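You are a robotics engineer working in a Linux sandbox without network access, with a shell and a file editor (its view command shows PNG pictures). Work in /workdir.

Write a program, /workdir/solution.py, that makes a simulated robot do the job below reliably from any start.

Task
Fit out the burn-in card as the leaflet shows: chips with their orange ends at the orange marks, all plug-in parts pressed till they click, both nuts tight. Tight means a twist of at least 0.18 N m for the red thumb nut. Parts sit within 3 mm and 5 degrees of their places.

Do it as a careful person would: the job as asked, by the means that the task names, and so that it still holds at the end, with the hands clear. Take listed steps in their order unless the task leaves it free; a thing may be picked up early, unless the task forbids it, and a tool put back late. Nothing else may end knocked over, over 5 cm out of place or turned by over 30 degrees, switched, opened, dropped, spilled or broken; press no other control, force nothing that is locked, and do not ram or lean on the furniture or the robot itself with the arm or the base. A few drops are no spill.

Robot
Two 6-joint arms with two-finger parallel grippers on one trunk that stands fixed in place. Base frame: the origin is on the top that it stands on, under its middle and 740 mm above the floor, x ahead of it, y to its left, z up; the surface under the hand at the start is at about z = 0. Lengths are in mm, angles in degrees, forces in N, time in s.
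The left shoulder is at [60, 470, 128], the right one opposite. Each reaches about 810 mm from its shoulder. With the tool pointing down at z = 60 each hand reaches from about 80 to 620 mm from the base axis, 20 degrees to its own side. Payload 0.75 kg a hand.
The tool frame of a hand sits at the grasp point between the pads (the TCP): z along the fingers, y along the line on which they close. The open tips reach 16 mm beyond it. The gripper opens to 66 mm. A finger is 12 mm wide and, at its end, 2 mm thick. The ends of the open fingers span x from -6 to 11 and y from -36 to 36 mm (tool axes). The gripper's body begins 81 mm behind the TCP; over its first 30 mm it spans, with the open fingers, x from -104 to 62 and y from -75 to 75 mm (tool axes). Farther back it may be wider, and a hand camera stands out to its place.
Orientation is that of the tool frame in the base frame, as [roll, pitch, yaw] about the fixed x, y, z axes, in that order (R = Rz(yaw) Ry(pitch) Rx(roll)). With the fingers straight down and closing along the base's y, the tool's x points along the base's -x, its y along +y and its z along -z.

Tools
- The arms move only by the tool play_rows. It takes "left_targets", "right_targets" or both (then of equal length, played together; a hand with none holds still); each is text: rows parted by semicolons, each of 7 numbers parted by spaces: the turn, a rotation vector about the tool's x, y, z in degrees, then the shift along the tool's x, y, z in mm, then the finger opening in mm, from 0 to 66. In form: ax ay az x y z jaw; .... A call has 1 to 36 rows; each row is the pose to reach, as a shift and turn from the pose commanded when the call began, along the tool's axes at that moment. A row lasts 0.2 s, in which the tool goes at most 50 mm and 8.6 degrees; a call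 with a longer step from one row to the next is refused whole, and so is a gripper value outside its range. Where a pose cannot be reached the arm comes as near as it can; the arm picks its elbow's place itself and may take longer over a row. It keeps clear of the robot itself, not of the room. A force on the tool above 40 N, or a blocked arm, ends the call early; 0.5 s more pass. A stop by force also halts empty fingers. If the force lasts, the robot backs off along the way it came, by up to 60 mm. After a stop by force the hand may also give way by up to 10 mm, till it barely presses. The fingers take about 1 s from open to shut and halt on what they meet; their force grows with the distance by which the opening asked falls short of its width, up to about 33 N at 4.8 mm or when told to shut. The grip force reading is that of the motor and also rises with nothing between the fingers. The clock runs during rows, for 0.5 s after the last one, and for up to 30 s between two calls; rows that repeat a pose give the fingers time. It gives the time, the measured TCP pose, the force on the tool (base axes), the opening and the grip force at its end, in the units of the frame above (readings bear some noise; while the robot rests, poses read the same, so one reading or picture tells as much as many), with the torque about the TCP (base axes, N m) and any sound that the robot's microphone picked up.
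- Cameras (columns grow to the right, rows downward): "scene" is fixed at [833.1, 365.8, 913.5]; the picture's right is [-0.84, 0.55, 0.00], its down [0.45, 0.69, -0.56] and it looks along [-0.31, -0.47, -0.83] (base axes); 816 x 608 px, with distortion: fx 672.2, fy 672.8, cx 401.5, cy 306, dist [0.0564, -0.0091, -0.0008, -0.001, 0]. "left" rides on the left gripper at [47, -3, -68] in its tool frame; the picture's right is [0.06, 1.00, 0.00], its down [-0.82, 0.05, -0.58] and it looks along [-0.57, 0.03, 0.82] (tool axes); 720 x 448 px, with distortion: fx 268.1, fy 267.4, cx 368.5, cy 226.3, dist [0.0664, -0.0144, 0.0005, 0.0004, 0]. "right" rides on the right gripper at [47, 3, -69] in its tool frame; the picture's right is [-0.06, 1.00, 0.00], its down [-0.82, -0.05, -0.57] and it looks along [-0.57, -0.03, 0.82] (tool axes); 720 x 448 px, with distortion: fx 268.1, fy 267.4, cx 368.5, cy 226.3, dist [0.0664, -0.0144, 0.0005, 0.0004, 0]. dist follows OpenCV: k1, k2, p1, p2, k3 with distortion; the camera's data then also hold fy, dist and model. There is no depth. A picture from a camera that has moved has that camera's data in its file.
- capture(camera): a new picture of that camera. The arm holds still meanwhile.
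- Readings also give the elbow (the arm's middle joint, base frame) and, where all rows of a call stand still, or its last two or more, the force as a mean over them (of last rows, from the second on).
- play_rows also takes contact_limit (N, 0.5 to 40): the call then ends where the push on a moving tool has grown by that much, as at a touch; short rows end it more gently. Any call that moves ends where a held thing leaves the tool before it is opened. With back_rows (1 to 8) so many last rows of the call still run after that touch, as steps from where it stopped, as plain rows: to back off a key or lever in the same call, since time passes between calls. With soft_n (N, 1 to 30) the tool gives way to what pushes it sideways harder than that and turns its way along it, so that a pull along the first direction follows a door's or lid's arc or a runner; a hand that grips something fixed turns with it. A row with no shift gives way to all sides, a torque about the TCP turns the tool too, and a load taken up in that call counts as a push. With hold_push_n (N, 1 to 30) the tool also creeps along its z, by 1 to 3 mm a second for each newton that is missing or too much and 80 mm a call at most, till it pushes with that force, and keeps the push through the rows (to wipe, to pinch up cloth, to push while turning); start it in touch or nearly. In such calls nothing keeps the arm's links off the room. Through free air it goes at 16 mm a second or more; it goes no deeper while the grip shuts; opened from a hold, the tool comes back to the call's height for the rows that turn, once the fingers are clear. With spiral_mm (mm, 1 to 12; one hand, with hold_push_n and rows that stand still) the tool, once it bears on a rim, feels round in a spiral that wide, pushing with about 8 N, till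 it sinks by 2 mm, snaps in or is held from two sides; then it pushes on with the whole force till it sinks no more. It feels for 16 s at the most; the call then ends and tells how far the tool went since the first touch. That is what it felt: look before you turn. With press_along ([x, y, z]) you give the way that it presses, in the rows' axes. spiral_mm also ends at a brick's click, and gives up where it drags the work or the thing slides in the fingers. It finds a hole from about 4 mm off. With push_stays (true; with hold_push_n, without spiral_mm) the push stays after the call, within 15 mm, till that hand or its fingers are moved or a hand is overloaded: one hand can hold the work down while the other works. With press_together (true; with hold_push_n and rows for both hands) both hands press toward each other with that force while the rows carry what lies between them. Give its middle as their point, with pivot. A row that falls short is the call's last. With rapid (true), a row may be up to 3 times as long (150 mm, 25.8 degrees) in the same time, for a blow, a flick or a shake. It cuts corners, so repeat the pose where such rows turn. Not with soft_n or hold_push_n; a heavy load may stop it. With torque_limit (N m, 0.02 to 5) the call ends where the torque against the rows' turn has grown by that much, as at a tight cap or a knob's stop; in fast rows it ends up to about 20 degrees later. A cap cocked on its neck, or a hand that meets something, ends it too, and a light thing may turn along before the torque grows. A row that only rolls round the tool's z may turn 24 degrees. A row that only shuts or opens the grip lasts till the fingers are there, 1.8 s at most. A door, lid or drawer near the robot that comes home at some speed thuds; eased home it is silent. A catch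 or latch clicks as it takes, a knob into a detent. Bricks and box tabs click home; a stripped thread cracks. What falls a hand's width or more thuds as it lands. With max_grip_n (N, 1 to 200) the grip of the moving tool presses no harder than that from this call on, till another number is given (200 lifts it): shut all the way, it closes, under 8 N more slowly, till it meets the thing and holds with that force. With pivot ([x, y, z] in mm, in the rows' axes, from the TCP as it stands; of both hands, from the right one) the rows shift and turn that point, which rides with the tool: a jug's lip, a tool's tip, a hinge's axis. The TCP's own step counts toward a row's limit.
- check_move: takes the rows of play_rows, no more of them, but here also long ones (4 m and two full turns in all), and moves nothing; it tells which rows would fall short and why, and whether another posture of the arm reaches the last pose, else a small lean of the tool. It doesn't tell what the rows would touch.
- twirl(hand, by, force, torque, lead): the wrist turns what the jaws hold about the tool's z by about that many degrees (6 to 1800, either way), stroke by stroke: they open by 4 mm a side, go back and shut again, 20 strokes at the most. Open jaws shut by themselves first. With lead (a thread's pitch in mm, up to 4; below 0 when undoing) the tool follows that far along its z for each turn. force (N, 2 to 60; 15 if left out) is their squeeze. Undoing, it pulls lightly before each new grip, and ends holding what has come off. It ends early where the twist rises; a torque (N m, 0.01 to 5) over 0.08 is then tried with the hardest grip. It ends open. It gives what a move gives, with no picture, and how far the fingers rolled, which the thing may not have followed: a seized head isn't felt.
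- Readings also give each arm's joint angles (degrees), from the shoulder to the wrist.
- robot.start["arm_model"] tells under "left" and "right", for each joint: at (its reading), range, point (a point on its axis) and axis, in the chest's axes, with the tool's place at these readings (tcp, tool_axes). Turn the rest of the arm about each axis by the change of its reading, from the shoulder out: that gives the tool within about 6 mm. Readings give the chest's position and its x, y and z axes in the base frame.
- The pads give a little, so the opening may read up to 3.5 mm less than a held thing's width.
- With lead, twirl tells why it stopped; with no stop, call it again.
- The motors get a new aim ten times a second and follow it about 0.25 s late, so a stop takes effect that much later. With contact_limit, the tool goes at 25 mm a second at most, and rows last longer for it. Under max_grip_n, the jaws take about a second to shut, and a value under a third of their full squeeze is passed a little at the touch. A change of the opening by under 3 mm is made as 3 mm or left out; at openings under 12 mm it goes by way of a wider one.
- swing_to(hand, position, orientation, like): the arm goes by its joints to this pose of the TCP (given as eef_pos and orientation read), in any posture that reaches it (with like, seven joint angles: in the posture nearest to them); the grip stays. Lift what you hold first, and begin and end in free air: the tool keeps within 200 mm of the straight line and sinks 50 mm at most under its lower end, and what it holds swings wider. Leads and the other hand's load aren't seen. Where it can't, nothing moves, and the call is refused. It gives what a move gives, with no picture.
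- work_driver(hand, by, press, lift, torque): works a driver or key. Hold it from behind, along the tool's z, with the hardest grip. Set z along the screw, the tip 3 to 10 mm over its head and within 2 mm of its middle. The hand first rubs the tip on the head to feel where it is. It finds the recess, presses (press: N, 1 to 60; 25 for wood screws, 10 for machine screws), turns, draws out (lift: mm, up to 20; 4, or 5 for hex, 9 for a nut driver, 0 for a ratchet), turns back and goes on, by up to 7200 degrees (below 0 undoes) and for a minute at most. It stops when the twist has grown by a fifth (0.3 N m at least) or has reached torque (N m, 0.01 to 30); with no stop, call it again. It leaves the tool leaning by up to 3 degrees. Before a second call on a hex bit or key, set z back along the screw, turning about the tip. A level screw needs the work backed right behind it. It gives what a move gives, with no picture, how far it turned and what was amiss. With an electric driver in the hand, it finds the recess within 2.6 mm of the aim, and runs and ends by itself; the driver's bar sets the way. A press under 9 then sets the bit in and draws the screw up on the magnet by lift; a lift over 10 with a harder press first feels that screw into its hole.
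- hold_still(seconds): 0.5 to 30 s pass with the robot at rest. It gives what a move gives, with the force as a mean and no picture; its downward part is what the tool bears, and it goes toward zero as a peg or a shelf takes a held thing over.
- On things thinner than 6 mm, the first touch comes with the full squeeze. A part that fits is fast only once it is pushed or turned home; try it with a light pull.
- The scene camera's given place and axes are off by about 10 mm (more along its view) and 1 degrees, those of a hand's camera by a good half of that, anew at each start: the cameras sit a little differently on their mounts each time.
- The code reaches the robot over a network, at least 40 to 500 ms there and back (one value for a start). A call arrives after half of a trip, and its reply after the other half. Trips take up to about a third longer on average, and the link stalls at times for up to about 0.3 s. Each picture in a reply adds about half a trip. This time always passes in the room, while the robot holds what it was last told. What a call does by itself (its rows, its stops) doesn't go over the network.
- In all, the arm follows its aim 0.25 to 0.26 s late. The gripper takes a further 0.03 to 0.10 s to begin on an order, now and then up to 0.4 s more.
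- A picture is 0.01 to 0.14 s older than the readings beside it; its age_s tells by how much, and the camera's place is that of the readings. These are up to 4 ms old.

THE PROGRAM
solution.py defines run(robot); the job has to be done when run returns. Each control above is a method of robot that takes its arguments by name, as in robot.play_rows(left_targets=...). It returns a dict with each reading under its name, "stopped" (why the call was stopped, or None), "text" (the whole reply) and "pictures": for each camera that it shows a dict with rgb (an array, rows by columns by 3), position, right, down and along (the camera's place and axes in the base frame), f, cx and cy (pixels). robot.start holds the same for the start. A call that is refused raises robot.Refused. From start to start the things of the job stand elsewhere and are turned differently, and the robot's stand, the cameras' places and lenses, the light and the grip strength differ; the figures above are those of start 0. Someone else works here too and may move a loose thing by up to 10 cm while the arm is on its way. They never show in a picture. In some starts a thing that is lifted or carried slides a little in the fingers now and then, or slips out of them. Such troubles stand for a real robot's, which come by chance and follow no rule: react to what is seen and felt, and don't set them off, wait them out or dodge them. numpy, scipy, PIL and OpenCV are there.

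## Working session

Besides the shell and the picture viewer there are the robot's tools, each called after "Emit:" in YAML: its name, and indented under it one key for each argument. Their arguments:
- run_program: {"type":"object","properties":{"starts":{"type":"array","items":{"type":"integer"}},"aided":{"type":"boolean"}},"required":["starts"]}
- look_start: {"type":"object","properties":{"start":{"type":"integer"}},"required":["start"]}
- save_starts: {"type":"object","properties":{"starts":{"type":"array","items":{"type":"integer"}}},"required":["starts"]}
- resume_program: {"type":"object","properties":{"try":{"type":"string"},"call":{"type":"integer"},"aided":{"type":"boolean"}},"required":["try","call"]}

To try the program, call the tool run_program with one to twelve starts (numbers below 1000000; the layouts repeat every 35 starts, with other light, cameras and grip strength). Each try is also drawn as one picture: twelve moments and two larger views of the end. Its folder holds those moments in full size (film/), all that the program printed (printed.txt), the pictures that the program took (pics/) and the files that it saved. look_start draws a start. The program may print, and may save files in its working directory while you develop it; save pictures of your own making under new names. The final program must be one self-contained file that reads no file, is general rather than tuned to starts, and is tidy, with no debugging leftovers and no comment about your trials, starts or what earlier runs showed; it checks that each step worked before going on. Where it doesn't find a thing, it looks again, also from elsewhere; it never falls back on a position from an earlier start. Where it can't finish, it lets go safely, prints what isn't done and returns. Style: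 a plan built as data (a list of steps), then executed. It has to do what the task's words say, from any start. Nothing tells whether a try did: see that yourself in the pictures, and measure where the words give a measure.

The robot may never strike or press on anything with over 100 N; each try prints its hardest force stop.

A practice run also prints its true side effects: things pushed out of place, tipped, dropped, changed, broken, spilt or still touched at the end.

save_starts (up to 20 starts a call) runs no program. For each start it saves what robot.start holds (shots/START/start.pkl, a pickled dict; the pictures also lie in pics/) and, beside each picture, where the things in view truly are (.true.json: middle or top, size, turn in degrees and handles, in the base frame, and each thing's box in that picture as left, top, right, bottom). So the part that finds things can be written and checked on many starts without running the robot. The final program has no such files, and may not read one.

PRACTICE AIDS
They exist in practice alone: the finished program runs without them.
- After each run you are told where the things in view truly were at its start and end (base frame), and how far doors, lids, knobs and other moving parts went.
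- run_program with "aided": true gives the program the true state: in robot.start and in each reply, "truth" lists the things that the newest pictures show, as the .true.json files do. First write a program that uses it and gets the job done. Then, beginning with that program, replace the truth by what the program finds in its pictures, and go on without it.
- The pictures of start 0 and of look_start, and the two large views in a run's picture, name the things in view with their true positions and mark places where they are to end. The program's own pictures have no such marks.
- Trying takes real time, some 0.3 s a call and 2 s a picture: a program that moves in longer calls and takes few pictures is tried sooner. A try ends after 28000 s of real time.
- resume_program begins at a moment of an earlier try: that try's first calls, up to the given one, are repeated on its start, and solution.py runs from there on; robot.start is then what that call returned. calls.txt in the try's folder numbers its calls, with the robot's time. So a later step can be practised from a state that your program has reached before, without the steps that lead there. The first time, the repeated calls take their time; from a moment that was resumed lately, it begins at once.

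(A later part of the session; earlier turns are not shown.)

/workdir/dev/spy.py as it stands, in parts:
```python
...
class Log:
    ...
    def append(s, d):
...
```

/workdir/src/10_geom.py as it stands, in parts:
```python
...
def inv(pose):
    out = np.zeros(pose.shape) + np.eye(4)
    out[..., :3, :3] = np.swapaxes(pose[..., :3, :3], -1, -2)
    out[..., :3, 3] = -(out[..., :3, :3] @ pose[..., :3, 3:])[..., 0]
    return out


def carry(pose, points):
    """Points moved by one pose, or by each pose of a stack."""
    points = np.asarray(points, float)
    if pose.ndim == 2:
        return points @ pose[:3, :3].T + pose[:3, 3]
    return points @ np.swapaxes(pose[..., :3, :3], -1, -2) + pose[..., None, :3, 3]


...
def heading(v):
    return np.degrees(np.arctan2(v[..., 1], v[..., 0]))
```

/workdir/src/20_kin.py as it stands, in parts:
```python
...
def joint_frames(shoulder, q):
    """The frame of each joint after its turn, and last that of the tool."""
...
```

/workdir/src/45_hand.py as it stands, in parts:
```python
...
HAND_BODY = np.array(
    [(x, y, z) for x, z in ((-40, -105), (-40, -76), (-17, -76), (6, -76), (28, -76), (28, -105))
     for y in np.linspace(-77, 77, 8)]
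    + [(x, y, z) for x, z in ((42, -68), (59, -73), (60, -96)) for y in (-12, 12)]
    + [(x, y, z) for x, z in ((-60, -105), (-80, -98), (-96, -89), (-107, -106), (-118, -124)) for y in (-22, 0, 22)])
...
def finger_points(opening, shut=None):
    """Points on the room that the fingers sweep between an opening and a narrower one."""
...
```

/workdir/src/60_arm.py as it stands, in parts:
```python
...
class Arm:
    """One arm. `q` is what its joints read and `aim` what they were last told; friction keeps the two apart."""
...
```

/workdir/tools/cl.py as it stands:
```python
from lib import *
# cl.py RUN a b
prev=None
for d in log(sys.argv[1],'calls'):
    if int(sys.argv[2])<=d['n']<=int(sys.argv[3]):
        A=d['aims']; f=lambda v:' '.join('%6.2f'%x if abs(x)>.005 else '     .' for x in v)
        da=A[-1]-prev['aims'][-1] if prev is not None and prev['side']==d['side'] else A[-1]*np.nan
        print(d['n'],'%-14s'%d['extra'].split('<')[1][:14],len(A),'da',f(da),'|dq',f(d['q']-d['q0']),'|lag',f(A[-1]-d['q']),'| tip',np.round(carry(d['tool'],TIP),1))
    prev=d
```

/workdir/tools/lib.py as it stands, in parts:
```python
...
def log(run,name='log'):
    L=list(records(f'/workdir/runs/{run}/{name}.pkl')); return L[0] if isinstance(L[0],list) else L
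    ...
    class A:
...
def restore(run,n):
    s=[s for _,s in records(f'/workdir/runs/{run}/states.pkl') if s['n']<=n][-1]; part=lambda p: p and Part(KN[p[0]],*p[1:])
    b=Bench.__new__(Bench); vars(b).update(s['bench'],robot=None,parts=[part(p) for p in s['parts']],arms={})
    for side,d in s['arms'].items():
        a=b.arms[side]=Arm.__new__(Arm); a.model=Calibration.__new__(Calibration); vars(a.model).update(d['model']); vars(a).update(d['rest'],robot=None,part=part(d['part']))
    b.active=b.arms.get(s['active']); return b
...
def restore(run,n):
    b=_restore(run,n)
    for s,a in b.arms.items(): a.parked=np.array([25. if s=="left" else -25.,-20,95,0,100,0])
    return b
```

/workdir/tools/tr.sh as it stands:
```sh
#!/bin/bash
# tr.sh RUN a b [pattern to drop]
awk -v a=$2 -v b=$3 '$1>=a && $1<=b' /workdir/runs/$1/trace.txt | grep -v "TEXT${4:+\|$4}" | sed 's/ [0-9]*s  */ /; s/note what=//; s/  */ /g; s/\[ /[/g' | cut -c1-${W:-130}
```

```bash
cd /workdir/tools; awk '$1>=1470 && $1<=1580' ../runs/025_start23/trace.txt | sed 's/  */ /g' | cut -c1-200 | head -90; python3 cl.py 025_start23 1490 1503
```

```text
1471 2449s label kind=fuse holder sharpness=[1.2 0.6 1. 1.7] contrast=[ 1. 12. 0. 1.]
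1471 2449s move fuse holder [538.8 224.9 14.3] z [ 0.8 -0.6 0. ] left w24 [ 0. -3. -3.] 15>15 c5.8 [232. 348. 6.3]
1488 2485s note what=pick error=[ 0.3 0.7 -1.5 -0.4 -0.3 0.2] depth=10.7
1492 2491s hold [-0.1 0.1 0.5 0. 0.3 -0.1] [-0. 0.1 0.4 0. 0.4 -0.1] [(33, 38), (33, 38)]
1500 2504s TEXT play_rows ['stopped in row 5 (left hand): the force on the tool passed its limit at 40 N (the readings are from after the stop); the commanded pose is now the measured one']
1500 2504s STOP play_rows stopped in row 5 (left hand): the force on the tool passed its limit at 40 N (the readings are from after the stop); the commanded pose is now the measured one
1500 2504s MISHAP the left arm was stopped: stopped in row 5 (left hand): the force on the tool passed its limit at 40 N (the readings are from after the stop); the commanded pose is now the measured 
1500 2504s == recover
1504 2509s hold [-0.1 0.1 0.5 -0.1 -0.1 0. ] [-0. 0.1 0.3 -0.1 0. 0. ] [(35, 38), (36, 38)]
1508 2513s hold [-0.1 0.1 0.4 -0. -0. -0. ] [ 0. 0.1 0.3 -0.1 0.2 -0.1] [(33, 38), (34, 38)]
1516 2526s TEXT play_rows ['stopped in row 4 (left hand): the force on the tool passed its limit at 40 N (the readings are from after the stop); the commanded pose is now the measured one']
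1516 2526s STOP play_rows stopped in row 4 (left hand): the force on the tool passed its limit at 40 N (the readings are from after the stop); the commanded pose is now the measured one
1516 2526s MISHAP the left arm was stopped: stopped in row 4 (left hand): the force on the tool passed its limit at 40 N (the readings are from after the stop); the commanded pose is now the measured 
1516 2526s == recover
1520 2530s hold [-0.1 0.1 0.3 -0.1 -0.3 -0. ] [-0.1 0.1 0.3 -0.1 -0.4 -0. ] [(35, 38), (35, 38)]
1524 2534s hold [-0.1 0.1 0.2 -0.1 -0.3 -0.1] [-0. 0.1 0.1 -0.1 -0.2 -0.1] [(32, 38), (33, 38)]
1531 2546s TEXT play_rows ['stopped in row 4 (left hand): the force on the tool passed its limit at 40 N (the readings are from after the stop); the commanded pose is now the measured one']
1531 2546s STOP play_rows stopped in row 4 (left hand): the force on the tool passed its limit at 40 N (the readings are from after the stop); the commanded pose is now the measured one
1531 2546s MISHAP the left arm was stopped: stopped in row 4 (left hand): the force on the tool passed its limit at 40 N (the readings are from after the stop); the commanded pose is now the measured 
1531 2546s == recover
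1535 2550s hold [ 0.4 0.1 2.5 0. 1.8 -0. ] [ 0.5 0.1 2.4 -0. 1.9 -0. ] [(35, 38), (35, 38)]
1539 2556s hold [ 0.6 0.1 2.3 0.1 1.7 -0.2] [ 0.5 0.1 2.5 0.1 1.5 -0.1] [(34, 38), (35, 38)]
1546 2567s TEXT play_rows ['stopped in row 4 (left hand): the force on the tool passed its limit at 40 N (the readings are from after the stop); the commanded pose is now the measured one']
1546 2567s STOP play_rows stopped in row 4 (left hand): the force on the tool passed its limit at 40 N (the readings are from after the stop); the commanded pose is now the measured one
1546 2567s MISHAP the left arm was stopped: stopped in row 4 (left hand): the force on the tool passed its limit at 40 N (the readings are from after the stop); the commanded pose is now the measured 
1546 2567s == recover
1550 2572s hold [ 0.6 0.1 1.9 0.1 1.4 -0.2] [ 0.7 0.1 1.6 0.1 2.6 -0.3] [(32, 38), (34, 38)]
1554 2576s hold [ 0.6 0.1 1.9 0.1 1.5 -0.2] [ 0.8 0.1 1.6 0.1 2.7 -0.2] [(32, 38), (34, 38)]
1561 2587s TEXT play_rows ['stopped in row 4 (left hand): the force on the tool passed its limit at 40 N (the readings are from after the stop); the commanded pose is now the measured one']
1561 2587s STOP play_rows stopped in row 4 (left hand): the force on the tool passed its limit at 40 N (the readings are from after the stop); the commanded pose is now the measured one
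1561 2587s MISHAP the left arm was stopped: stopped in row 4 (left hand): the force on the tool passed its limit at 40 N (the readings are from after the stop); the commanded pose is now the measured 
1561 2587s == recover
1565 2591s hold [ 0.6 0.1 1.8 0.1 1.1 -0.2] [ 0.5 0.1 2. 0.2 0.6 -0.2] [(33, 38), (33, 38)]
1569 2595s hold [ 0.6 0.1 1.8 0.2 0.8 -0.2] [ 0.5 0.1 2. 0.3 0.6 -0.2] [(34, 38), (35, 38)]
1576 2606s TEXT play_rows ['stopped in row 5 (left hand): the force on the tool passed its limit at 40 N (the readings are from after the stop); the commanded pose is now the measured one']
1576 2606s STOP play_rows stopped in row 5 (left hand): the force on the tool passed its limit at 40 N (the readings are from after the stop); the commanded pose is now the measured one
1576 2606s MISHAP the left arm was stopped: stopped in row 5 (left hand): the force on the tool passed its limit at 40 N (the readings are from after the stop); the commanded pose is now the measured 
1576 2606s == recover
1580 2611s hold [ 0.7 0.1 1.3 0.1 1.4 -0.3] [ 0.6 0.1 1.4 0.1 1.7 -0.2] [(32, 38), (34, 38)]
1490 drop_follow    5 da  -0.34  -4.02  -4.86   0.53   7.69  -0.80 |dq  -0.07  -2.29  -4.54   0.39   7.29  -0.70 |lag  -0.33  -2.01  -1.15   0.03   0.28   0.07 | tip [536.8 227.1  53.4]
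1491 drop_follow    12 da  -2.34 -54.99  81.28  -9.42 -21.96  28.54 |dq  -2.38 -55.89  80.19  -9.20 -21.43  28.24 |lag  -0.29  -1.11  -0.06  -0.19  -0.25   0.37 | tip [230.2 350.6  41.1]
1493 drop_follow    4 da   0.42   4.44   4.18  -4.16 -11.26   5.20 |dq   0.09   3.37   4.55  -4.41 -11.70   5.69 |lag   0.04  -0.04  -0.43   0.06   0.19  -0.12 | tip [235.5 347.6  15.1]
1494 step           2 da      .   1.30      .      .      .      . |dq      .   1.32  -0.01   0.22  -0.07  -0.47 |lag   0.04  -0.05  -0.42  -0.16   0.25   0.35 | tip [233.6 349.2   9.2]
1495 step           2 da      .   0.26      .      .      .      . |dq   0.03   0.25   0.03  -0.02   0.09   0.08 |lag   0.01  -0.05  -0.45  -0.15   0.16   0.27 | tip [232.8 349.7   7.9]
1496 step           3 da      .   1.21      .      .      .      . |dq  -0.15   1.03   0.02   0.51  -0.12  -0.64 |lag   0.17   0.13  -0.47  -0.66   0.29   0.91 | tip [231.  351.1   3.2]
1497 step           3 da      .   1.18      .      .      .      . |dq   0.13   0.75  -0.22  -0.61   0.35   0.72 |lag   0.04   0.57  -0.25  -0.05  -0.06   0.19 | tip [229.8 350.8   0.9]
1498 step           3 da      .   0.21      .      .      .      . |dq  -0.14   0.05  -0.08   0.33      .  -0.43 |lag   0.18   0.72  -0.18  -0.38  -0.06   0.62 | tip [230.  350.6   0.9]
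1499 step           3 da      .   0.88      .      .      .      . |dq   0.11   0.08  -0.07  -0.21   0.06   0.20 |lag   0.07   1.52  -0.10  -0.17  -0.12   0.42 | tip [230.3 350.5   0.8]
1500 step           3 da      .   0.46      .      .      .      . |dq  -0.14   0.14  -0.12   0.22   0.02  -0.42 |lag   0.21   1.84   0.02  -0.39  -0.14   0.85 | tip [230.5 350.2   0.6]
1501 relax          3 da  -0.31  -2.12  -0.70   0.27   0.18  -0.81 |dq   0.01  -0.02  -0.15  -0.19   0.15   0.15 |lag  -0.11  -0.25  -0.53   0.07  -0.10  -0.11 | tip [230.9 349.4   1.4]
1502 free_hands     1 da      .      .      .      .      .      . |dq   0.03  -0.04      .  -0.08  -0.03   0.09 |lag  -0.13  -0.22  -0.53   0.14  -0.07  -0.20 | tip [231.1 349.3   1.6]
1503 drop_follow    7 da      .  -7.65  -4.52   3.75  11.35  -4.69 |dq  -0.08  -7.41  -4.34   3.78  10.91  -4.85 |lag  -0.05  -0.46  -0.71   0.12   0.38  -0.04 | tip [233.5 347.1  45.5]
```

```bash
cd /workdir/tools; W=170 ./tr.sh 025_start23 1800 2125 "refit\|label"
```

```text
1800 hold [-0.2 -0.1 1.6 0.2 -0. -0.4] [-0.2 -0.1 1.6 0.2 -0.2 -0.4] [(24, 26), (24, 26)]
1806 down error=[2.3 -0.1 0. -0.6 0.8 1.2] left=0.1
1811 move shorting plug [312.6 68.9 13. ] z [-0. -0. 1.] right w24 [0. 0. 0.] 30>30 c2.5 final
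1833 pick error=[0.2 1.1 0.7 0.6 0.3 -0.2] depth=15.3
1837 hold [-0.2 0.3 -0.1 0.4 -0.7 -0.2] [-0.1 0.2 -0.2 0.4 -0.9 -0.2] [(25, 38), (25, 38)]
1837 card [-0.3 0.4 -0.3 0.3 -0.1 0. ] 39 53
1849 hold [-0.2 0.2 -0. 0.3 -0.8 -0.1] [-0.2 0.2 -0.1 0.3 -1. -0.1] [(27, 38), (27, 38)]
1849 card [-0.2 0.4 -0.5 0.5 -0.1 0. ] 36 46
1865 line hop=(0, 0) error=[4.6 2.4 7.7 1.6 -1.6 -1.1]
1867 touch below=-10.3 error=[5.1 1.8 10.3 1.5 -1.8 -0.8]
1867 MISHAP the shorting plug meets something over its place
1867 == recover
1871 hold [-0.3 0.2 0.2 0.2 -0.3 -0.2] [-0.3 0.2 0.2 0.2 -0.3 -0.2] [(30, 38), (30, 38)]
1873 hold [-0.3 0.3 0.4 0.4 -0.1 -0.2] [-0.3 0.3 0.4 0.4 -0.1 -0.1] [(32, 38), (32, 38)]
1881 down error=[0.9 1.2 -0.3 0.1 0.1 0.6] left=-0.3
1884 == shorting plug at J2
1888 move shorting plug [304.9 -69.9 13. ] z [0. -0. 1.] right w24 [0. 0. 0.] 30>30 c2.6 final
1896 pick error=[1.6 1.9 0.9 0.8 -1. -0.4] depth=15.4
1900 hold [-0.6 0.3 0.1 -0.3 -0.8 0.4] [-0.5 0.3 0. -0.3 -1. 0.3] [(30, 38), (30, 38)]
1900 card [-0.2 0. -0.4 0.2 -0. 0.1] 46 58
1912 hold [-0.5 0.3 -0. -0.1 -0.9 0.3] [0.7 0.3 0.4 -0. 5.5 0.4] [(31, 38), (31, 38)]
1912 card [-0.2 0.3 -0.4 0.4 -0. 0. ] 36 47
1928 line hop=(0, 0) error=[3.4 1.9 12.4 1.2 -1.5 -0.3]
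1933 touch below=-5.2 error=[2.2 -0. 5.2 0.6 -1.1 -0.4]
1933 MISHAP the shorting plug meets something over its place
1933 == recover
1937 hold [-0.9 0.2 0.9 -0.2 -0.2 0.1] [-0.9 0.2 0.9 -0.2 -0.2 0.1] [(36, 38), (36, 38)]
1939 hold [-0.6 0.2 0.2 -0.1 -0.7 -0. ] [-0.5 0.2 0.1 -0.1 -0.9 -0. ] [(28, 38), (29, 38)]
1947 down error=[1.4 1.8 0.3 0.3 0.2 0.3] left=0.3
1950 == shorting plug at J2
1954 move shorting plug [305. -68.2 13. ] z [0. 0. 1.] right w24 [0. 0. 0.] 30>30 c2.6 final
1974 pick error=[-1. 0.1 -1.2 0.4 -0.6 -0.1] depth=15.4
1978 hold [-0. 0.3 -0.1 -0.1 -0.4 0.1] [-0. 0.3 -0.2 -0.1 -0.5 0.1] [(33, 38), (33, 38)]
1978 card [-0.1 0.2 0.1 0.2 -0. 0. ] 43 56
1987 hold [-0.2 0.2 0.3 -0.2 -0.1 0.1] [-0.1 0.2 0.1 -0.2 -0.3 0.2] [(26, 38), (26, 38)]
1987 card [-0.3 0.5 -0.2 0.5 -0.1 0. ] 39 50
1998 hold [-0. 0.2 -0.1 -0.1 -0.3 0.1] [0.8 0.2 0.5 -0.1 5. 0.2] [(27, 38), (31, 38)]
1998 card [-0.2 0.3 -0.5 0.6 -0. 0.1] 34 45
2012 line hop=(0, 0) error=[2.8 1.6 7.7 1.1 -1.2 -0.6]
2017 touch below=-5.4 error=[2.4 1.2 5.4 0.9 -0.9 -0.4]
2017 MISHAP the shorting plug meets something over its place
2017 == recover
2021 hold [-0.2 0.2 0.2 -0. -0.1 0. ] [-0.2 0.2 0.2 -0. -0.1 0. ] [(32, 38), (32, 38)]
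2023 hold [-0.5 0.1 -1.6 -0.1 -2.7 0. ] [0.6 0.2 1.4 0.2 17. -0.2] [(22, 38), (23, 26)]
2034 down error=[3.5 1.5 3.9 1. -0.4 -0.8] left=4.0
2037 == shorting plug at J2
2041 move shorting plug [515. -247.8 21. ] z [-0. -0. 1.] right w24 [-0. -3. 0.] 30>30 c2.1 final
2057 pick error=[-0.3 0. -0.3 -0.2 0.3 -0.3] depth=15.3
2062 hold [0.2 -0.4 -0.2 -0. -0. -0.1] [-2.8 0.2 3. 0. -9.2 0.1] [(11, 18), (18, 18)]
2062 card [0.3 0.1 -0.3 0.2 -0.4 0.1] 73 88
2069 hold [-0.2 0. 0.1 0. 1.5 -0.1] [-0.2 0. 0.1 0.1 1.8 -0.2] [(16, 18), (16, 18)]
2069 card [0.1 0.1 0.1 -0.1 -0.2 0. ] 71 85
2084 line hop=(0, 0) error=[1.4 0.7 5.7 0.5 -1.1 0.1]
2090 touch below=2.5 error=[-1.5 1. -2.5 0.3 0.1 0. ]
2092 hold [-0.4 0. -0.2 0.1 -0.3 -0.3] [0.3 0. 0.4 0.1 4.6 -0.3] [(15, 18), (17, 18)]
2092 touch below=4.2 corner=3.8 error=[-0.7 0.7 -4.2 0.6 0.2 -0.4] clicked=False
2093 press force=14 strayed=[-0.1 -0.1 -0. ] read=[5.1 4.2 18.6] clicked=False
2094 press force=18 strayed=[0.1 -0.1 -0.2] read=[2.2 2.8 22.9] clicked=False
2095 STOP play_rows stopped in row 5 (right hand): the force on the tool passed its limit at 40 N (the readings are from after the stop); the commanded pose is now the me
2095 pressed left=3.3 clicked=False
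2103 card [0.2 -0.3 0.3 0.1 -0.2 0. ] 107 133
2116 tamp left=-5.5 over=-2.2 lean=30.2
2118 MISHAP the shorting plug does not click into J2
2120 == end
```

```bash
cd /workdir/tools; python3 cl.py 025_start23 1836 1868;  python3 - <<'E'
from lib import *
for d in log('025_start23','calls'):
    if d['n'] in (1836,1848,1860,1865,1867,2080,2095): print(d['n'],d['extra'],d['q'],d['aims'][-1],d['force'],len(d['aims']))
E
```

```text
1836 drop_follow    11 da -21.34  25.29 -45.62   1.70  28.33 -10.61 |dq -21.19  22.51 -43.07   0.97  27.06 -10.76 |lag   0.08   1.38  -5.21  -0.04   2.06   0.92 | tip [514.   -7.3  62.9]
1838 drop_follow    2 da   0.58  -0.12   2.31   0.14  -2.83  -1.15 |dq   0.39      .   1.39   0.25  -2.56  -1.29 |lag   0.27   1.26  -4.29  -0.14   1.79   1.06 | tip [515.1  -1.9  56.9]
1839 drop_follow    2 da  -0.49   0.02      .  -0.01   0.40   0.34 |dq  -0.22   0.10   0.32   0.17   0.02  -0.07 |lag      .   1.18  -4.61  -0.33   2.17   1.47 | tip [515.4  -4.   54. ]
1840 drop_follow    2 da   0.47      .      .  -0.23      .      . |dq   0.23  -0.05   0.46  -0.26  -0.25   0.21 |lag   0.24   1.23  -5.07  -0.30   2.42   1.26 | tip [513.7  -3.3  51.5]
1841 step           2 da      .  -1.14      .      .      .      . |dq   0.03   0.05  -0.66  -0.15   0.65   0.40 |lag   0.21   0.04  -4.41  -0.15   1.77   0.86 | tip [513.4  -3.3  54.3]
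1842 step           2 da      .   0.30      .      .      .      . |dq  -0.02   0.02   0.19   0.04  -0.39  -0.02 |lag   0.23   0.32  -4.60  -0.20   2.16   0.88 | tip [514.2  -3.   53.3]
1843 step           2 da      .  -0.07      .      .      .      . |dq   0.01  -0.03   0.06      .  -0.03  -0.01 |lag   0.22   0.29  -4.67  -0.20   2.19   0.89 | tip [514.1  -3.   53.3]
1844 step           2 da      .  -0.03      .      .      .      . |dq   0.01  -0.01  -0.04  -0.01   0.04   0.03 |lag   0.21   0.26  -4.63  -0.19   2.15   0.86 | tip [514.   -2.9  53.6]
1845 step           2 da      .   0.02      .      .      .      . |dq   0.01   0.01  -0.05  -0.01   0.02   0.02 |lag   0.20   0.27  -4.58  -0.18   2.13   0.83 | tip [514.   -2.8  53.8]
1846 step           2 da      .   0.02      .      .      .      . |dq      .   0.03  -0.10   0.02   0.07  -0.07 |lag   0.20   0.26  -4.48  -0.20   2.06   0.90 | tip [514.   -2.7  54. ]
1847 step           2 da      .   0.05      .      .      .      . |dq   0.03  -0.08   0.12  -0.05  -0.10   0.03 |lag   0.17   0.40  -4.60  -0.15   2.16   0.87 | tip [513.9  -2.6  54.2]
1848 step           2 da      .  -0.07      .      .      .      . |dq  -0.02  -0.03   0.06   0.09  -0.04  -0.06 |lag   0.19   0.36  -4.66  -0.24   2.20   0.93 | tip [513.9  -2.6  54.4]
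1850 drop_follow    2 da  -0.44   0.68   0.53   0.44  -0.36  -0.30 |dq  -0.12   0.14   0.25   0.13   0.10  -0.31 |lag  -0.13   0.90  -4.38   0.07   1.74   0.93 | tip [513.4  -4.1  51.4]
1851 drop_follow    2 da  -0.04      .      .   0.10      .      . |dq  -0.02      .   0.06   0.12  -0.04  -0.16 |lag  -0.15   0.90  -4.44   0.05   1.78   1.09 | tip [513.3  -3.9  51.2]
1852 drop_follow    2 da  -0.02      .      .   0.04      .      . |dq  -0.01   0.05  -0.30  -0.05   0.21   0.19 |lag  -0.15   0.85  -4.14   0.15   1.57   0.90 | tip [513.6  -3.9  52.3]
1853 step           2 da      .  -0.69      .      .      .      . |dq  -0.06   0.09  -0.63   0.10   0.36   0.05 |lag  -0.09   0.06  -3.51   0.05   1.21   0.85 | tip [514.4  -3.6  55. ]
1854 step           2 da      .   0.34      .      .      .      . |dq   0.01  -0.07   0.12  -0.01  -0.25  -0.01 |lag  -0.11   0.47  -3.63   0.06   1.46   0.86 | tip [514.9  -3.2  55.2]
1855 step           3 da      .  -0.05      .      .      .      . |dq      .   0.04  -0.01   0.09  -0.10  -0.03 |lag  -0.11   0.38  -3.62  -0.03   1.56   0.90 | tip [515.   -2.8  55. ]
1856 step           2 da      .   0.02      .      .      .      . |dq      .  -0.04   0.11  -0.02  -0.08   0.06 |lag  -0.11   0.44  -3.73  -0.02   1.64   0.83 | tip [515.   -2.9  54.8]
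1857 step           2 da      .  -0.06      .      .      .      . |dq  -0.01   0.01      .      .      .  -0.02 |lag  -0.10   0.37  -3.73  -0.02   1.64   0.85 | tip [515.1  -3.   54.7]
1858 step           2 da      .      .      .      .      .      . |dq      .   0.10  -0.20  -0.04   0.16   0.05 |lag  -0.10   0.27  -3.52   0.02   1.48   0.80 | tip [515.1  -3.   54.6]
1859 step           2 da      .   0.09      .      .      .      . |dq  -0.02   0.04  -0.03   0.01      .  -0.02 |lag  -0.08   0.33  -3.49   0.01   1.48   0.82 | tip [515.3  -3.1  54.4]
1860 step           2 da      .   0.02      .      .      .      . |dq  -0.01  -0.01   0.08   0.01  -0.05  -0.03 |lag  -0.08   0.36  -3.57      .   1.53   0.85 | tip [515.3  -3.2  54.1]
1861 step           2 da      .      .      .   0.50  -1.76      . |dq  -0.03  -0.01   0.01   0.70  -1.46  -0.12 |lag  -0.05   0.37  -3.58  -0.20   1.24   0.97 | tip [519.    0.8  56.7]
1862 step           2 da      .      .      .  -0.34   0.42      . |dq  -0.02  -0.02   0.65      .  -0.31  -0.36 |lag  -0.03   0.39  -4.23  -0.53   1.97   1.33 | tip [518.4  -0.2  53.1]
1863 step           2 da      .      .      .      .  -0.50      . |dq  -0.02  -0.05  -0.32  -0.31  -0.08   0.06 |lag  -0.01   0.44  -3.91  -0.22   1.54   1.26 | tip [520.3  -0.4  55.3]
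1864 step           2 da      .      .      .   0.45   0.26      . |dq   0.01      .   0.18   0.50   0.29   0.12 |lag  -0.02   0.45  -4.09  -0.28   1.52   1.14 | tip [517.8   0.3  54.7]
1865 step           2 da      .      .      .  -0.39  -0.15      . |dq   0.02  -0.01   0.48  -0.24  -0.74   0.08 |lag  -0.04   0.46  -4.56  -0.43   2.11   1.06 | tip [519.2   0.   52.2]
1866 step           3 da      .  -0.06      .      .      .      . |dq  -0.01  -0.03   0.06  -0.02  -0.04  -0.10 |lag  -0.03   0.43  -4.62  -0.41   2.14   1.16 | tip [519.3  -0.2  52.2]
1867 step           3 da      .   0.25      .      .      .      . |dq      .   0.07  -0.69  -0.27   0.61   0.15 |lag  -0.03   0.60  -3.93  -0.15   1.53   1.01 | tip [519.6  -0.5  54.7]
1868 relax          3 da   0.10  -1.79   2.86  -0.14  -1.13  -0.71 |dq   0.01  -0.06   1.51  -0.03  -0.49  -0.22 |lag   0.06  -1.14  -2.59  -0.25   0.89   0.52 | tip [517.   -2.8  46.2]
1836 follow<drop_follow<travel [ 34.82  54.32  36.12  23.55  73.27 -59.4 ] [ 34.9   55.7   30.91  23.52  75.33 -58.48] [-20.6 -13.   -2.3] 11
1848 ease<step<hang [ 35.26  54.32  37.88  23.65  70.7  -60.22] [ 35.45  54.68  33.22  23.41  72.9  -59.3 ] [ 2.3  2.4 -0.5] 2
1860 ease<step<hang [ 35.03  54.68  37.32  23.98  71.02 -60.45] [ 34.96  55.04  33.75  23.98  72.55 -59.6 ] [5.4 4.4 2.5] 2
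1865 ease<step<trim [ 35.    54.58  38.31  24.64  68.71 -60.66] [ 34.96  55.04  33.75  24.21  70.82 -59.6 ] [12.7  8.1  0.7] 2
1867 ease<step<lower [ 34.99  54.62  37.68  24.35  69.28 -60.61] [ 34.96  55.22  33.75  24.21  70.82 -59.6 ] [-15.1  -9.6  -2.5] 3
2080 ease<step<trim [ 33.14  50.3   48.95  33.52  61.93 110.57] [ 33.42  50.34  46.59  33.27  62.35 111.49] [-7.8 -5.7  2.4] 2
2095 ease<press<press_home [ 32.81  50.68  50.98  35.42  60.5  109.75] [ 33.49  54.06  51.01  32.13  62.51 110.44] [2.9 2.9 1. ] 3
```

```bash
cd /workdir/tools; python3 - <<'E'
from lib import *
last=None
for d in log('025_start23','calls'):
    if d['side']=='right' and 1250<d['n']<1840 and 'travel' in d['extra']:
        print(d['n'],'q0',d['q0'],'q',d['q'],'lag',d['aims'][-1]-d['q'])
E
```

```text
1252 q0 [ 35.3    4.25 116.72 -16.82  47.96 112.16] q [ 35.41  18.99  95.31 -14.46  74.44 -50.8 ] lag [ 0.2  -0.29 -1.06 -0.01  0.35 -0.28]
1269 q0 [ 35.23  18.47  95.71 -14.6   74.37 -51.24] q [ 41.87  48.2   43.53   9.49  78.78 129.82] lag [ 0.22 -0.64 -1.07  0.03  0.19  0.52]
1295 q0 [ 41.69  47.88  42.32   9.61  80.19 129.97] q [10.26 26.72 86.39  1.52 92.45 94.39] lag [-0.31 -1.76 -0.13 -0.11  0.28 -0.45]
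1297 q0 [10.26 26.72 86.39  1.52 92.45 94.39] q [-19.41  12.68 124.31  50.82  65.3   47.8 ] lag [-0.32 -0.51  0.27  0.5   0.18 -0.37]
1299 q0 [-19.41  12.68 124.31  50.82  65.3   47.8 ] q [-11.73   0.82 137.09  64.02  46.49  60.11] lag [ 0.49 -1.53  0.01 -0.21 -0.21  1.07]
1315 q0 [-11.84   1.26 136.94  64.42  46.16  59.27] q [ 38.51  42.54  62.53  42.86  53.25 -73.35] lag [ 0.13 -0.57 -0.96 -0.23 -0.18  0.16]
1341 q0 [ 39.06  42.19  60.35  39.28  54.54 -69.61] q [-25.39 -19.73  95.37  -0.09 100.15  -0.11] lag [ 0.14 -0.99 -0.33 -0.27  0.28  0.58]
1404 q0 [-25.39 -19.73  95.37  -0.09 100.15  -0.11] q [ 59.12  38.73  62.09   7.15  65.69 146.05] lag [-0.06 -0.03 -1.54 -0.06  0.06  0.22]
1417 q0 [ 58.81  38.74  62.3    7.03  65.4  146.26] q [  36.05   35.51   66.43  -11.48   66.08 -141.54] lag [-0.21 -1.55 -1.23 -0.13  0.57 -0.26]
1460 q0 [  36.19   37.01   62.36  -11.16   69.75 -142.43] q [-25.1  -19.43  94.67  -0.09  99.96  -0.21] lag [-0.14 -0.95 -0.12  0.14  0.45  0.43]
1470 q0 [-25.1  -19.43  94.67  -0.09  99.96  -0.21] q [  37.82   58.88   33.21   43.98   49.41 -161.69] lag [-0.23 -0.39 -1.52  0.29  0.04  0.2 ]
1472 q0 [  37.82   58.88   33.21   43.98   49.41 -161.69] q [-25.77 -19.63  95.11  -0.15  99.82  -0.6 ] lag [ 0.53 -0.74 -0.56 -0.13  0.59  0.82]
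1688 q0 [-25.77 -19.63  95.11  -0.15  99.82  -0.6 ] q [59.24 35.47 69.75 -1.67 74.73 28.59] lag [-0.25  0.85 -3.65 -0.06  1.46  0.12]
1710 q0 [58.86 36.39 67.51 -1.19 76.27 28.74] q [ 29.93  11.21 107.44  -2.15  61.26  30.17] lag [-0.09 -0.14 -0.89 -0.05  0.55  0.26]
1722 q0 [ 29.24  12.13 106.8   -0.58  61.79  28.62] q [ 34.08   4.12 117.03 -10.44  49.53  39.17] lag [ 0.36 -1.31 -0.64 -0.35  0.19  0.65]
1724 q0 [ 34.08   4.12 117.03 -10.44  49.53  39.17] q [ 21.42  40.8   70.83  13.66 110.25  21.03] lag [-0.05 -0.22 -1.86  0.65  1.03  0.29]
1747 q0 [ 21.33  40.65  70.94  14.38 110.44  21.14] q [ 27.54  43.14  63.51  45.51  59.64 -83.16] lag [ 0.31 -0.07 -2.38 -0.19  0.28  0.8 ]
1777 q0 [ 26.97  42.46  63.96  47.4   60.56 -85.21] q [-25.51 -19.5   95.23  -0.25  99.76  -0.65] lag [ 0.57 -0.94 -0.68  0.07  0.84  1.12]
1813 q0 [-25.51 -19.5   95.23  -0.25  99.76  -0.65] q [ 56.65  31.54  79.78  21.95  45.04 -47.22] lag [-0.24  0.26 -2.61 -0.5   0.94  0.66]
1836 q0 [ 56.01  31.81  79.19  22.58  46.21 -48.65] q [ 34.82  54.32  36.12  23.55  73.27 -59.4 ] lag [ 0.08  1.38 -5.21 -0.04  2.06  0.92]
```

```bash
cd /workdir/tools; cat > drift.py <<'E'
from lib import *
a=Arm.__new__(Arm); a.lags=Arm.LAGS.copy()
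for run in sorted(glob.glob('/workdir/runs/'+sys.argv[1]+'*')):
    run=os.path.basename(run); out=[]; E=[]
    for d in log(run,'calls'):
        if 'travel' in d['extra'] or 'approach' in d['extra'].split('<')[1:3] and d['extra'].startswith('follow'):
            lag=d['aims'][-1]-d['q']; ex=lag-lag.clip(a.lag(d['q'],False),a.lag(d['q'],True)); E.append(np.abs(ex))
            if np.abs(ex).max()>1.6: out.append((d['n'],d['side'][0],np.round(ex,1).tolist(),np.round(d['q']).tolist()))
    print(run,np.percentile(E,95,axis=0),len(out))
    for o in out[:5]: print('    ',*o)
E
python3 drift.py 025
```

```text
025_start23 [0.21 0.88 2.59 0.42 1.11 0.88] 33
     15 l [0.0, 0.9, -1.7, 0.0, 0.9, 0.4] [-61.0, 43.0, 34.0, 20.0, 83.0, 161.0]
     1688 r [-0.1, 1.2, -2.8, 0.0, 1.3, 0.0] [59.0, 35.0, 70.0, -2.0, 75.0, 29.0]
     1692 r [0.0, 0.5, -1.7, 0.0, 1.0, 0.0] [59.0, 37.0, 71.0, -1.0, 70.0, 29.0]
     1813 r [-0.1, 0.6, -1.7, -0.3, 0.7, 0.5] [57.0, 32.0, 80.0, 22.0, 45.0, -47.0]
     1836 r [0.0, 1.8, -4.3, 0.0, 1.9, 0.7] [35.0, 54.0, 36.0, 24.0, 73.0, -59.0]
025_start24 [0.16 0.3  0.54 0.34 0.51 0.34] 0
025_start25 [0.15 0.33 0.66 0.3  0.48 0.45] 1
     1321 r [0.0, 0.5, -1.7, 0.0, 1.1, 0.0] [39.0, 44.0, 51.0, -0.0, 84.0, 39.0]
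025_start26 [0.29 0.51 1.18 0.49 0.67 0.58] 9
     627 l [0.1, 1.1, -2.3, -0.0, 1.0, -0.7] [-44.0, 51.0, 47.0, -37.0, 92.0, -138.0]
     672 l [0.0, 0.8, -2.3, 0.3, 1.4, -0.2] [-31.0, 51.0, 38.0, 6.0, 101.0, -131.0]
     687 l [0.0, 1.0, -2.4, 0.3, 0.9, -0.4] [-53.0, 41.0, 48.0, -6.0, 68.0, 8.0]
     1183 l [0.1, 0.4, -1.7, -0.3, 0.7, -0.9] [-17.0, 59.0, 41.0, -58.0, 95.0, -154.0]
     1257 l [0.0, 0.8, -2.0, 0.2, 1.1, -0.1] [-59.0, 47.0, 47.0, -2.0, 89.0, -91.0]
025_start27 [0.24 0.36 0.57 0.42 0.42 0.41] 1
     1252 l [-0.3, 0.0, 0.2, 1.4, 0.0, -1.9] [-32.0, 29.0, 96.0, -47.0, 12.0, 47.0]
025_start28 [0.14 0.33 0.59 0.34 0.53 0.38] 1
     24 l [0.0, 0.8, -1.8, 0.0, 0.6, -0.3] [-22.0, 56.0, 33.0, -56.0, 96.0, -38.0]
025_start29 [0.28 0.43 0.61 0.48 0.56 0.47] 2
     104 r [9.0, -2.8, 8.6, 0.0, -3.2, 41.5] [20.0, 21.0, 90.0, 8.0, 66.0, 79.0]
     272 r [4.9, 3.8, -2.9, 0.0, 1.0, 4.4] [35.0, 23.0, 83.0, 7.0, 69.0, 37.0]
025_start48 [0.25 0.44 0.77 0.4  0.55 0.45] 3
     55 l [0.0, 0.0, 1.7, -0.2, -1.0, 0.5] [-1.0, 45.0, 36.0, -31.0, 103.0, -97.0]
     1227 l [0.0, 0.8, -1.7, 0.0, 1.0, 0.2] [-45.0, 54.0, 37.0, 27.0, 94.0, -102.0]
     1747 l [0.1, 0.8, -1.9, -0.0, 1.1, 0.0] [-64.0, 54.0, 33.0, -7.0, 82.0, 39.0]
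025_start49 [0.12 0.35 0.6  0.42 0.44 0.36] 5
     1017 r [-0.2, 0.7, 1.0, 3.8, -3.8, -7.4] [-21.0, -13.0, 156.0, 51.0, 58.0, 39.0]
     1018 r [-0.3, 1.0, 1.2, 4.5, -4.6, -8.8] [-21.0, -13.0, 156.0, 50.0, 59.0, 40.0]
     1028 r [0.0, 0.1, 1.2, 4.0, -4.5, -7.3] [-21.0, -13.0, 156.0, 51.0, 59.0, 39.0]
     1038 r [0.0, 0.4, 1.4, 4.5, -4.8, -8.2] [-21.0, -13.0, 156.0, 50.0, 59.0, 40.0]
     1048 r [0.0, 0.3, 1.1, 4.0, -4.4, -8.3] [-21.0, -13.0, 156.0, 51.0, 59.0, 40.0]
025_start51 [0.18 0.42 0.42 0.36 0.39 0.39] 1
     1032 r [0.0, 0.0, 0.0, 1.4, 0.0, -1.8] [37.0, -3.0, 143.0, -93.0, 22.0, -68.0]
025_start53 [0.28 0.37 0.76 0.46 0.5  0.48] 3
     1171 l [0.0, 0.7, -1.8, 0.4, 0.8, 0.0] [-26.0, 52.0, 41.0, 27.0, 95.0, -106.0]
     1540 l [0.2, 0.9, -1.7, -0.3, 0.9, -0.5] [-6.0, 55.0, 39.0, -32.0, 92.0, -141.0]
     1542 l [0.0, 0.4, -1.7, 0.2, 1.1, 0.0] [-29.0, 55.0, 34.0, 18.0, 94.0, -155.0]
025_start57 [0.23 0.46 0.51 0.35 0.42 0.3 ] 1
     1058 r [-0.0, -0.2, 0.3, -1.6, 0.0, 1.3] [6.0, -16.0, 152.0, 52.0, 16.0, 104.0]
```

```bash
cd /workdir/tools; cat > selfd.py <<'E'
from lib import *
def dist(q):
    F=joint_frames(np.zeros(3),np.array(q,float)); P=carry(F[-1],np.vstack([HAND_BODY,finger_points(40)]))
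    r=np.hypot(P[:,0],P[:,1]); U=carry(inv(F[1]),P)
    zz=U[:,2].clip(0,300); du=np.sqrt(U[:,0]**2+U[:,1]**2+(U[:,2]-zz)**2)
    dc=np.hypot(r,np.maximum(P[:,2],0))
    k,j=du.argmin(),dc.argmin(); A=np.vstack([HAND_BODY,finger_points(40)])
    return du.min(),A[k],U[k],dc.min(),A[j],P[j]
if __name__=='__main__':
    for q in ([-20.97,-13.73,155.13,47.79,62.01,45.09],[-20.96,-13.48,156.18,50.89,58.23,39.12],[-20.93,-12.75,156.25,50.25,58.73,40.37],[-21.35,-11.82,157.46,54.92,53.93,31.43]):
        print(*dist(q))
    a=Arm.__new__(Arm); a.lags=Arm.LAGS.copy(); R=[]
    for run in sorted(glob.glob('/workdir/runs/02[2-5]*')):
        run=os.path.basename(run)
        for d in log(run,'calls'):
            if d['q'][2]>125:
                lag=d['aims'][-1]-d['q']; ex=lag-lag.clip(a.lag(d['q'],False),a.lag(d['q'],True)); D=dist(d['q']); R.append((D[0],D[3],np.abs(ex).max(),run,d['n'],d['q'],D[1],D[4]))
    for key in (0,1):
        seen=set()
        for r in sorted(R,key=lambda r:r[key]):
            if (r[3],r[4]//30) in seen: continue
            seen.add((r[3],r[4]//30)); print('%.0f %.0f ex %.1f'%r[:3],*r[3:6],r[6+key])
            if len(seen)>12: break
        print()
E
python3 selfd.py
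```

```text
93.27090192636655 [ -40.  -77. -105.] [ 80.57  15.56 -44.34] 90.14220950583338 [ -40.  -77. -105.] [ 88.48 -17.25 -23.96]
101.12185743580939 [ -40.  -77. -105.] [ 82.69  16.07 -55.94] 94.82665672712014 [ -40.  -77. -105.] [ 93.02 -18.42 -35.12]
98.43178911948675 [ -40.  -77. -105.] [ 80.69  15.93 -54.07] 92.02603381101962 [ -40.  -77. -105.] [ 90.35 -17.5  -34.93]
102.46344933281239 [  28.  -77. -105.] [ 76.8   64.16 -22.01] 99.66292805260457 [ -40.  -77. -105.] [ 97.41 -21.08 -49.82]
81 81 ex 0.2 024_start22 1425 [ 19.43 -36.14 158.2   -0.02  49.6   19.05] [ 60. -12. -96.]
87 86 ex 0.2 024_start22 1440 [ 19.33 -28.4  158.26  -0.3   46.4   18.8 ] [ 60. -12. -96.]
89 89 ex 0.3 022_start2 681 [ 35.79 -25.7  153.5   -1.27  48.82 -80.12] [  28.   77. -105.]
91 91 ex 0.5 025_start49 1020 [-21.27 -22.97 152.75  44.99  67.35  52.02] [ -40.  -77. -105.]
91 91 ex 0.5 025_start49 1019 [-21.32 -21.99 152.78  45.01  67.23  51.77] [ -40.  -77. -105.]
93 93 ex 0.3 025_start49 1050 [-20.84 -22.96 152.35  44.92  67.44  51.79] [ -40.  -77. -105.]
93 93 ex 0.2 022_start2 690 [ 36.02 -20.83 153.38  -1.13  46.26 -80.2 ] [  28.   77. -105.]
94 94 ex 0.3 024_start20 878 [ 23.24 -26.86 154.87   2.13  48.    42.5 ] [  28.  -77. -105.]
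99 99 ex 0.5 024_start20 1055 [ 27.99 -19.51 153.84 -44.32  54.98 119.14] [  28.  -77. -105.]
99 99 ex 0.0 025_start53 1094 [ 17.7  -30.98 155.88  30.66  47.12  13.5 ] [  28.  -77. -105.]
101 101 ex 0.2 025_start25 66 [ 66.95 -29.46 151.77 -18.54  60.99  49.02] [ 59. -12. -73.]
101 101 ex 0.2 025_start25 1126 [ 67.26 -29.22 151.5  -18.48  61.41  49.33] [ 59. -12. -73.]
103 102 ex 0.3 024_start18 1759 [  2.06 -20.81 154.83  42.05  56.35  -0.22] [  28.  -77. -105.]

81 81 ex 0.2 024_start22 1425 [ 19.43 -36.14 158.2   -0.02  49.6   19.05] [ 60. -12. -96.]
87 86 ex 0.2 024_start22 1440 [ 19.33 -28.4  158.26  -0.3   46.4   18.8 ] [ 60. -12. -96.]
89 89 ex 0.3 022_start2 681 [ 35.79 -25.7  153.5   -1.27  48.82 -80.12] [  28.   77. -105.]
93 89 ex 0.0 025_start49 1046 [-21.11 -13.2  155.36  47.83  61.91  44.83] [ -40.  -77. -105.]
93 90 ex 0.3 025_start49 1015 [-20.97 -13.73 155.13  47.79  62.01  45.09] [ -40.  -77. -105.]
93 93 ex 0.3 025_start49 1050 [-20.84 -22.96 152.35  44.92  67.44  51.79] [ -40.  -77. -105.]
93 93 ex 0.2 022_start2 690 [ 36.02 -20.83 153.38  -1.13  46.26 -80.2 ] [  28.   77. -105.]
94 94 ex 0.3 024_start20 878 [ 23.24 -26.86 154.87   2.13  48.    42.5 ] [  28.  -77. -105.]
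99 99 ex 0.5 024_start20 1055 [ 27.99 -19.51 153.84 -44.32  54.98 119.14] [  28.  -77. -105.]
99 99 ex 0.0 025_start53 1094 [ 17.7  -30.98 155.88  30.66  47.12  13.5 ] [  28.  -77. -105.]
101 101 ex 0.2 025_start25 66 [ 66.95 -29.46 151.77 -18.54  60.99  49.02] [ 59. -12. -73.]
101 101 ex 0.2 025_start25 1126 [ 67.26 -29.22 151.5  -18.48  61.41  49.33] [ 59. -12. -73.]
103 102 ex 0.3 024_start18 1759 [  2.06 -20.81 154.83  42.05  56.35  -0.22] [  28.  -77. -105.]
```

```bash
cd /workdir/tools; W=200 ./tr.sh 025_start24 1765 1790; cat vw.py; python3 - <<'E'
from lib import *
b=restore('025_start24',1779)
for t in b.trays: print(t[0][:3,3],heading(t[0][:3,0]),t[1])
for p in b.parts:
    if not p.site: print(p.kind.name,p.pose,p.oriented)
print([ (d['n'],d['who2']) for d in log('025_start24') if d.get('tag')=='view' and d['n']>1765])
E
```

```text
1766 touch below=3.2 error=[0.9 -0.2 -3.2 -0.3 -0.2 0.3]
1768 hold [-0.3 0.5 -0.3 -0.3 -0.3 0.2] [-0.3 0.5 -0.2 -0.4 -0.4 0.2] [(26, 35), (25, 35)]
1768 touch below=7.9 corner=7.3 error=[0.8 -0. -7.9 -0.5 -0.2 0.5] clicked=True
1768 pressed left=-0.1 clicked=True
1771 == shorting plug at J2
1776 refit shorti n2 m0.89 tilt0 [621.9 307.3 13.4] moved 1
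1776 label kind=shorting plug sharpness=[0.1 0.8 0.9 0. ] contrast=[0. 10. 0. 0.]
1776 move shorting plug [621.9 307.3 14.3] z [0.4 0.9 0. ] NONE
1776 MISHAP no hand can get at the shorting plug
1776 == recover
1777 == shorting plug at J2
1779 refit shorti n1 m0.81 tilt1 [621.9 307.1 13.7] moved 1
1779 move shorting plug [621.9 307.1 14.3] z [0.5 0.9 0. ] NONE
1779 MISHAP no hand can get at the shorting plug
1779 == recover
1780 == shorting plug at J2
1782 refit shorti n1 m0.79 tilt1 [621.8 307.1 13.7] moved 1
1782 move shorting plug [621.8 307.1 14.3] z [0.5 0.9 0. ] NONE
1782 MISHAP no hand can get at the shorting plug
1782 == recover
1783 == shorting plug at J2
1785 refit shorti n1 m0.81 tilt1 [622. 307.1 14. ] moved 0
1785 move shorting plug [622. 307.1 14.3] z [0.5 0.9 0. ] NONE
1785 MISHAP no hand can get at the shorting plug
1787 == end
from lib import *
# vw.py RUN n1,n2,... [cols] [x0 y0 x1 y1 scale]
L={d['n']:d for d in log(sys.argv[1]) if d.get('tag') in('view','scene')}
ns=[int(n) for n in sys.argv[2].split(',')]; cols=int(sys.argv[3]) if len(sys.argv)>3 else 2
T=[]
for n in ns:
    k=min(L,key=lambda k:abs(k-n)); im=logview(L[k]).rgb
    if len(sys.argv)>4:
        x0,y0,x1,y1=map(int,sys.argv[4:8]); im=cv2.resize(im[y0:y1,x0:x1],None,fx=float(sys.argv[8]),fy=float(sys.argv[8]),interpolation=cv2.INTER_CUBIC)
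    else: im=cv2.resize(im,(720,448))
    im=im.copy(); cv2.putText(im,str(k),(5,20),0,.6,(255,255,0),2); T.append(im)
save('a',tile(T,cols))
[502.95 194.74   0.  ] 179.786225147856 (300.0, 282.0)
[ 503.82 -409.64    0.  ] -179.90413439992216 (300.0, 272.0)
shorting plug [[ -0.89   0.     0.45 621.88]
 [  0.45  -0.     0.89 307.13]
 [  0.     1.     0.    14.33]
 [  0.     0.     0.     1.  ]] True
[(1768, 'insert'), (1774, 'look_anew'), (1776, 'look_anew'), (1779, 'look_anew'), (1782, 'look_anew'), (1785, 'look_anew')]
```

```bash
cd /workdir/tools; python3 vw.py 025_start24 1774,1776,1779,1782 2
```

```text
(no output)
```

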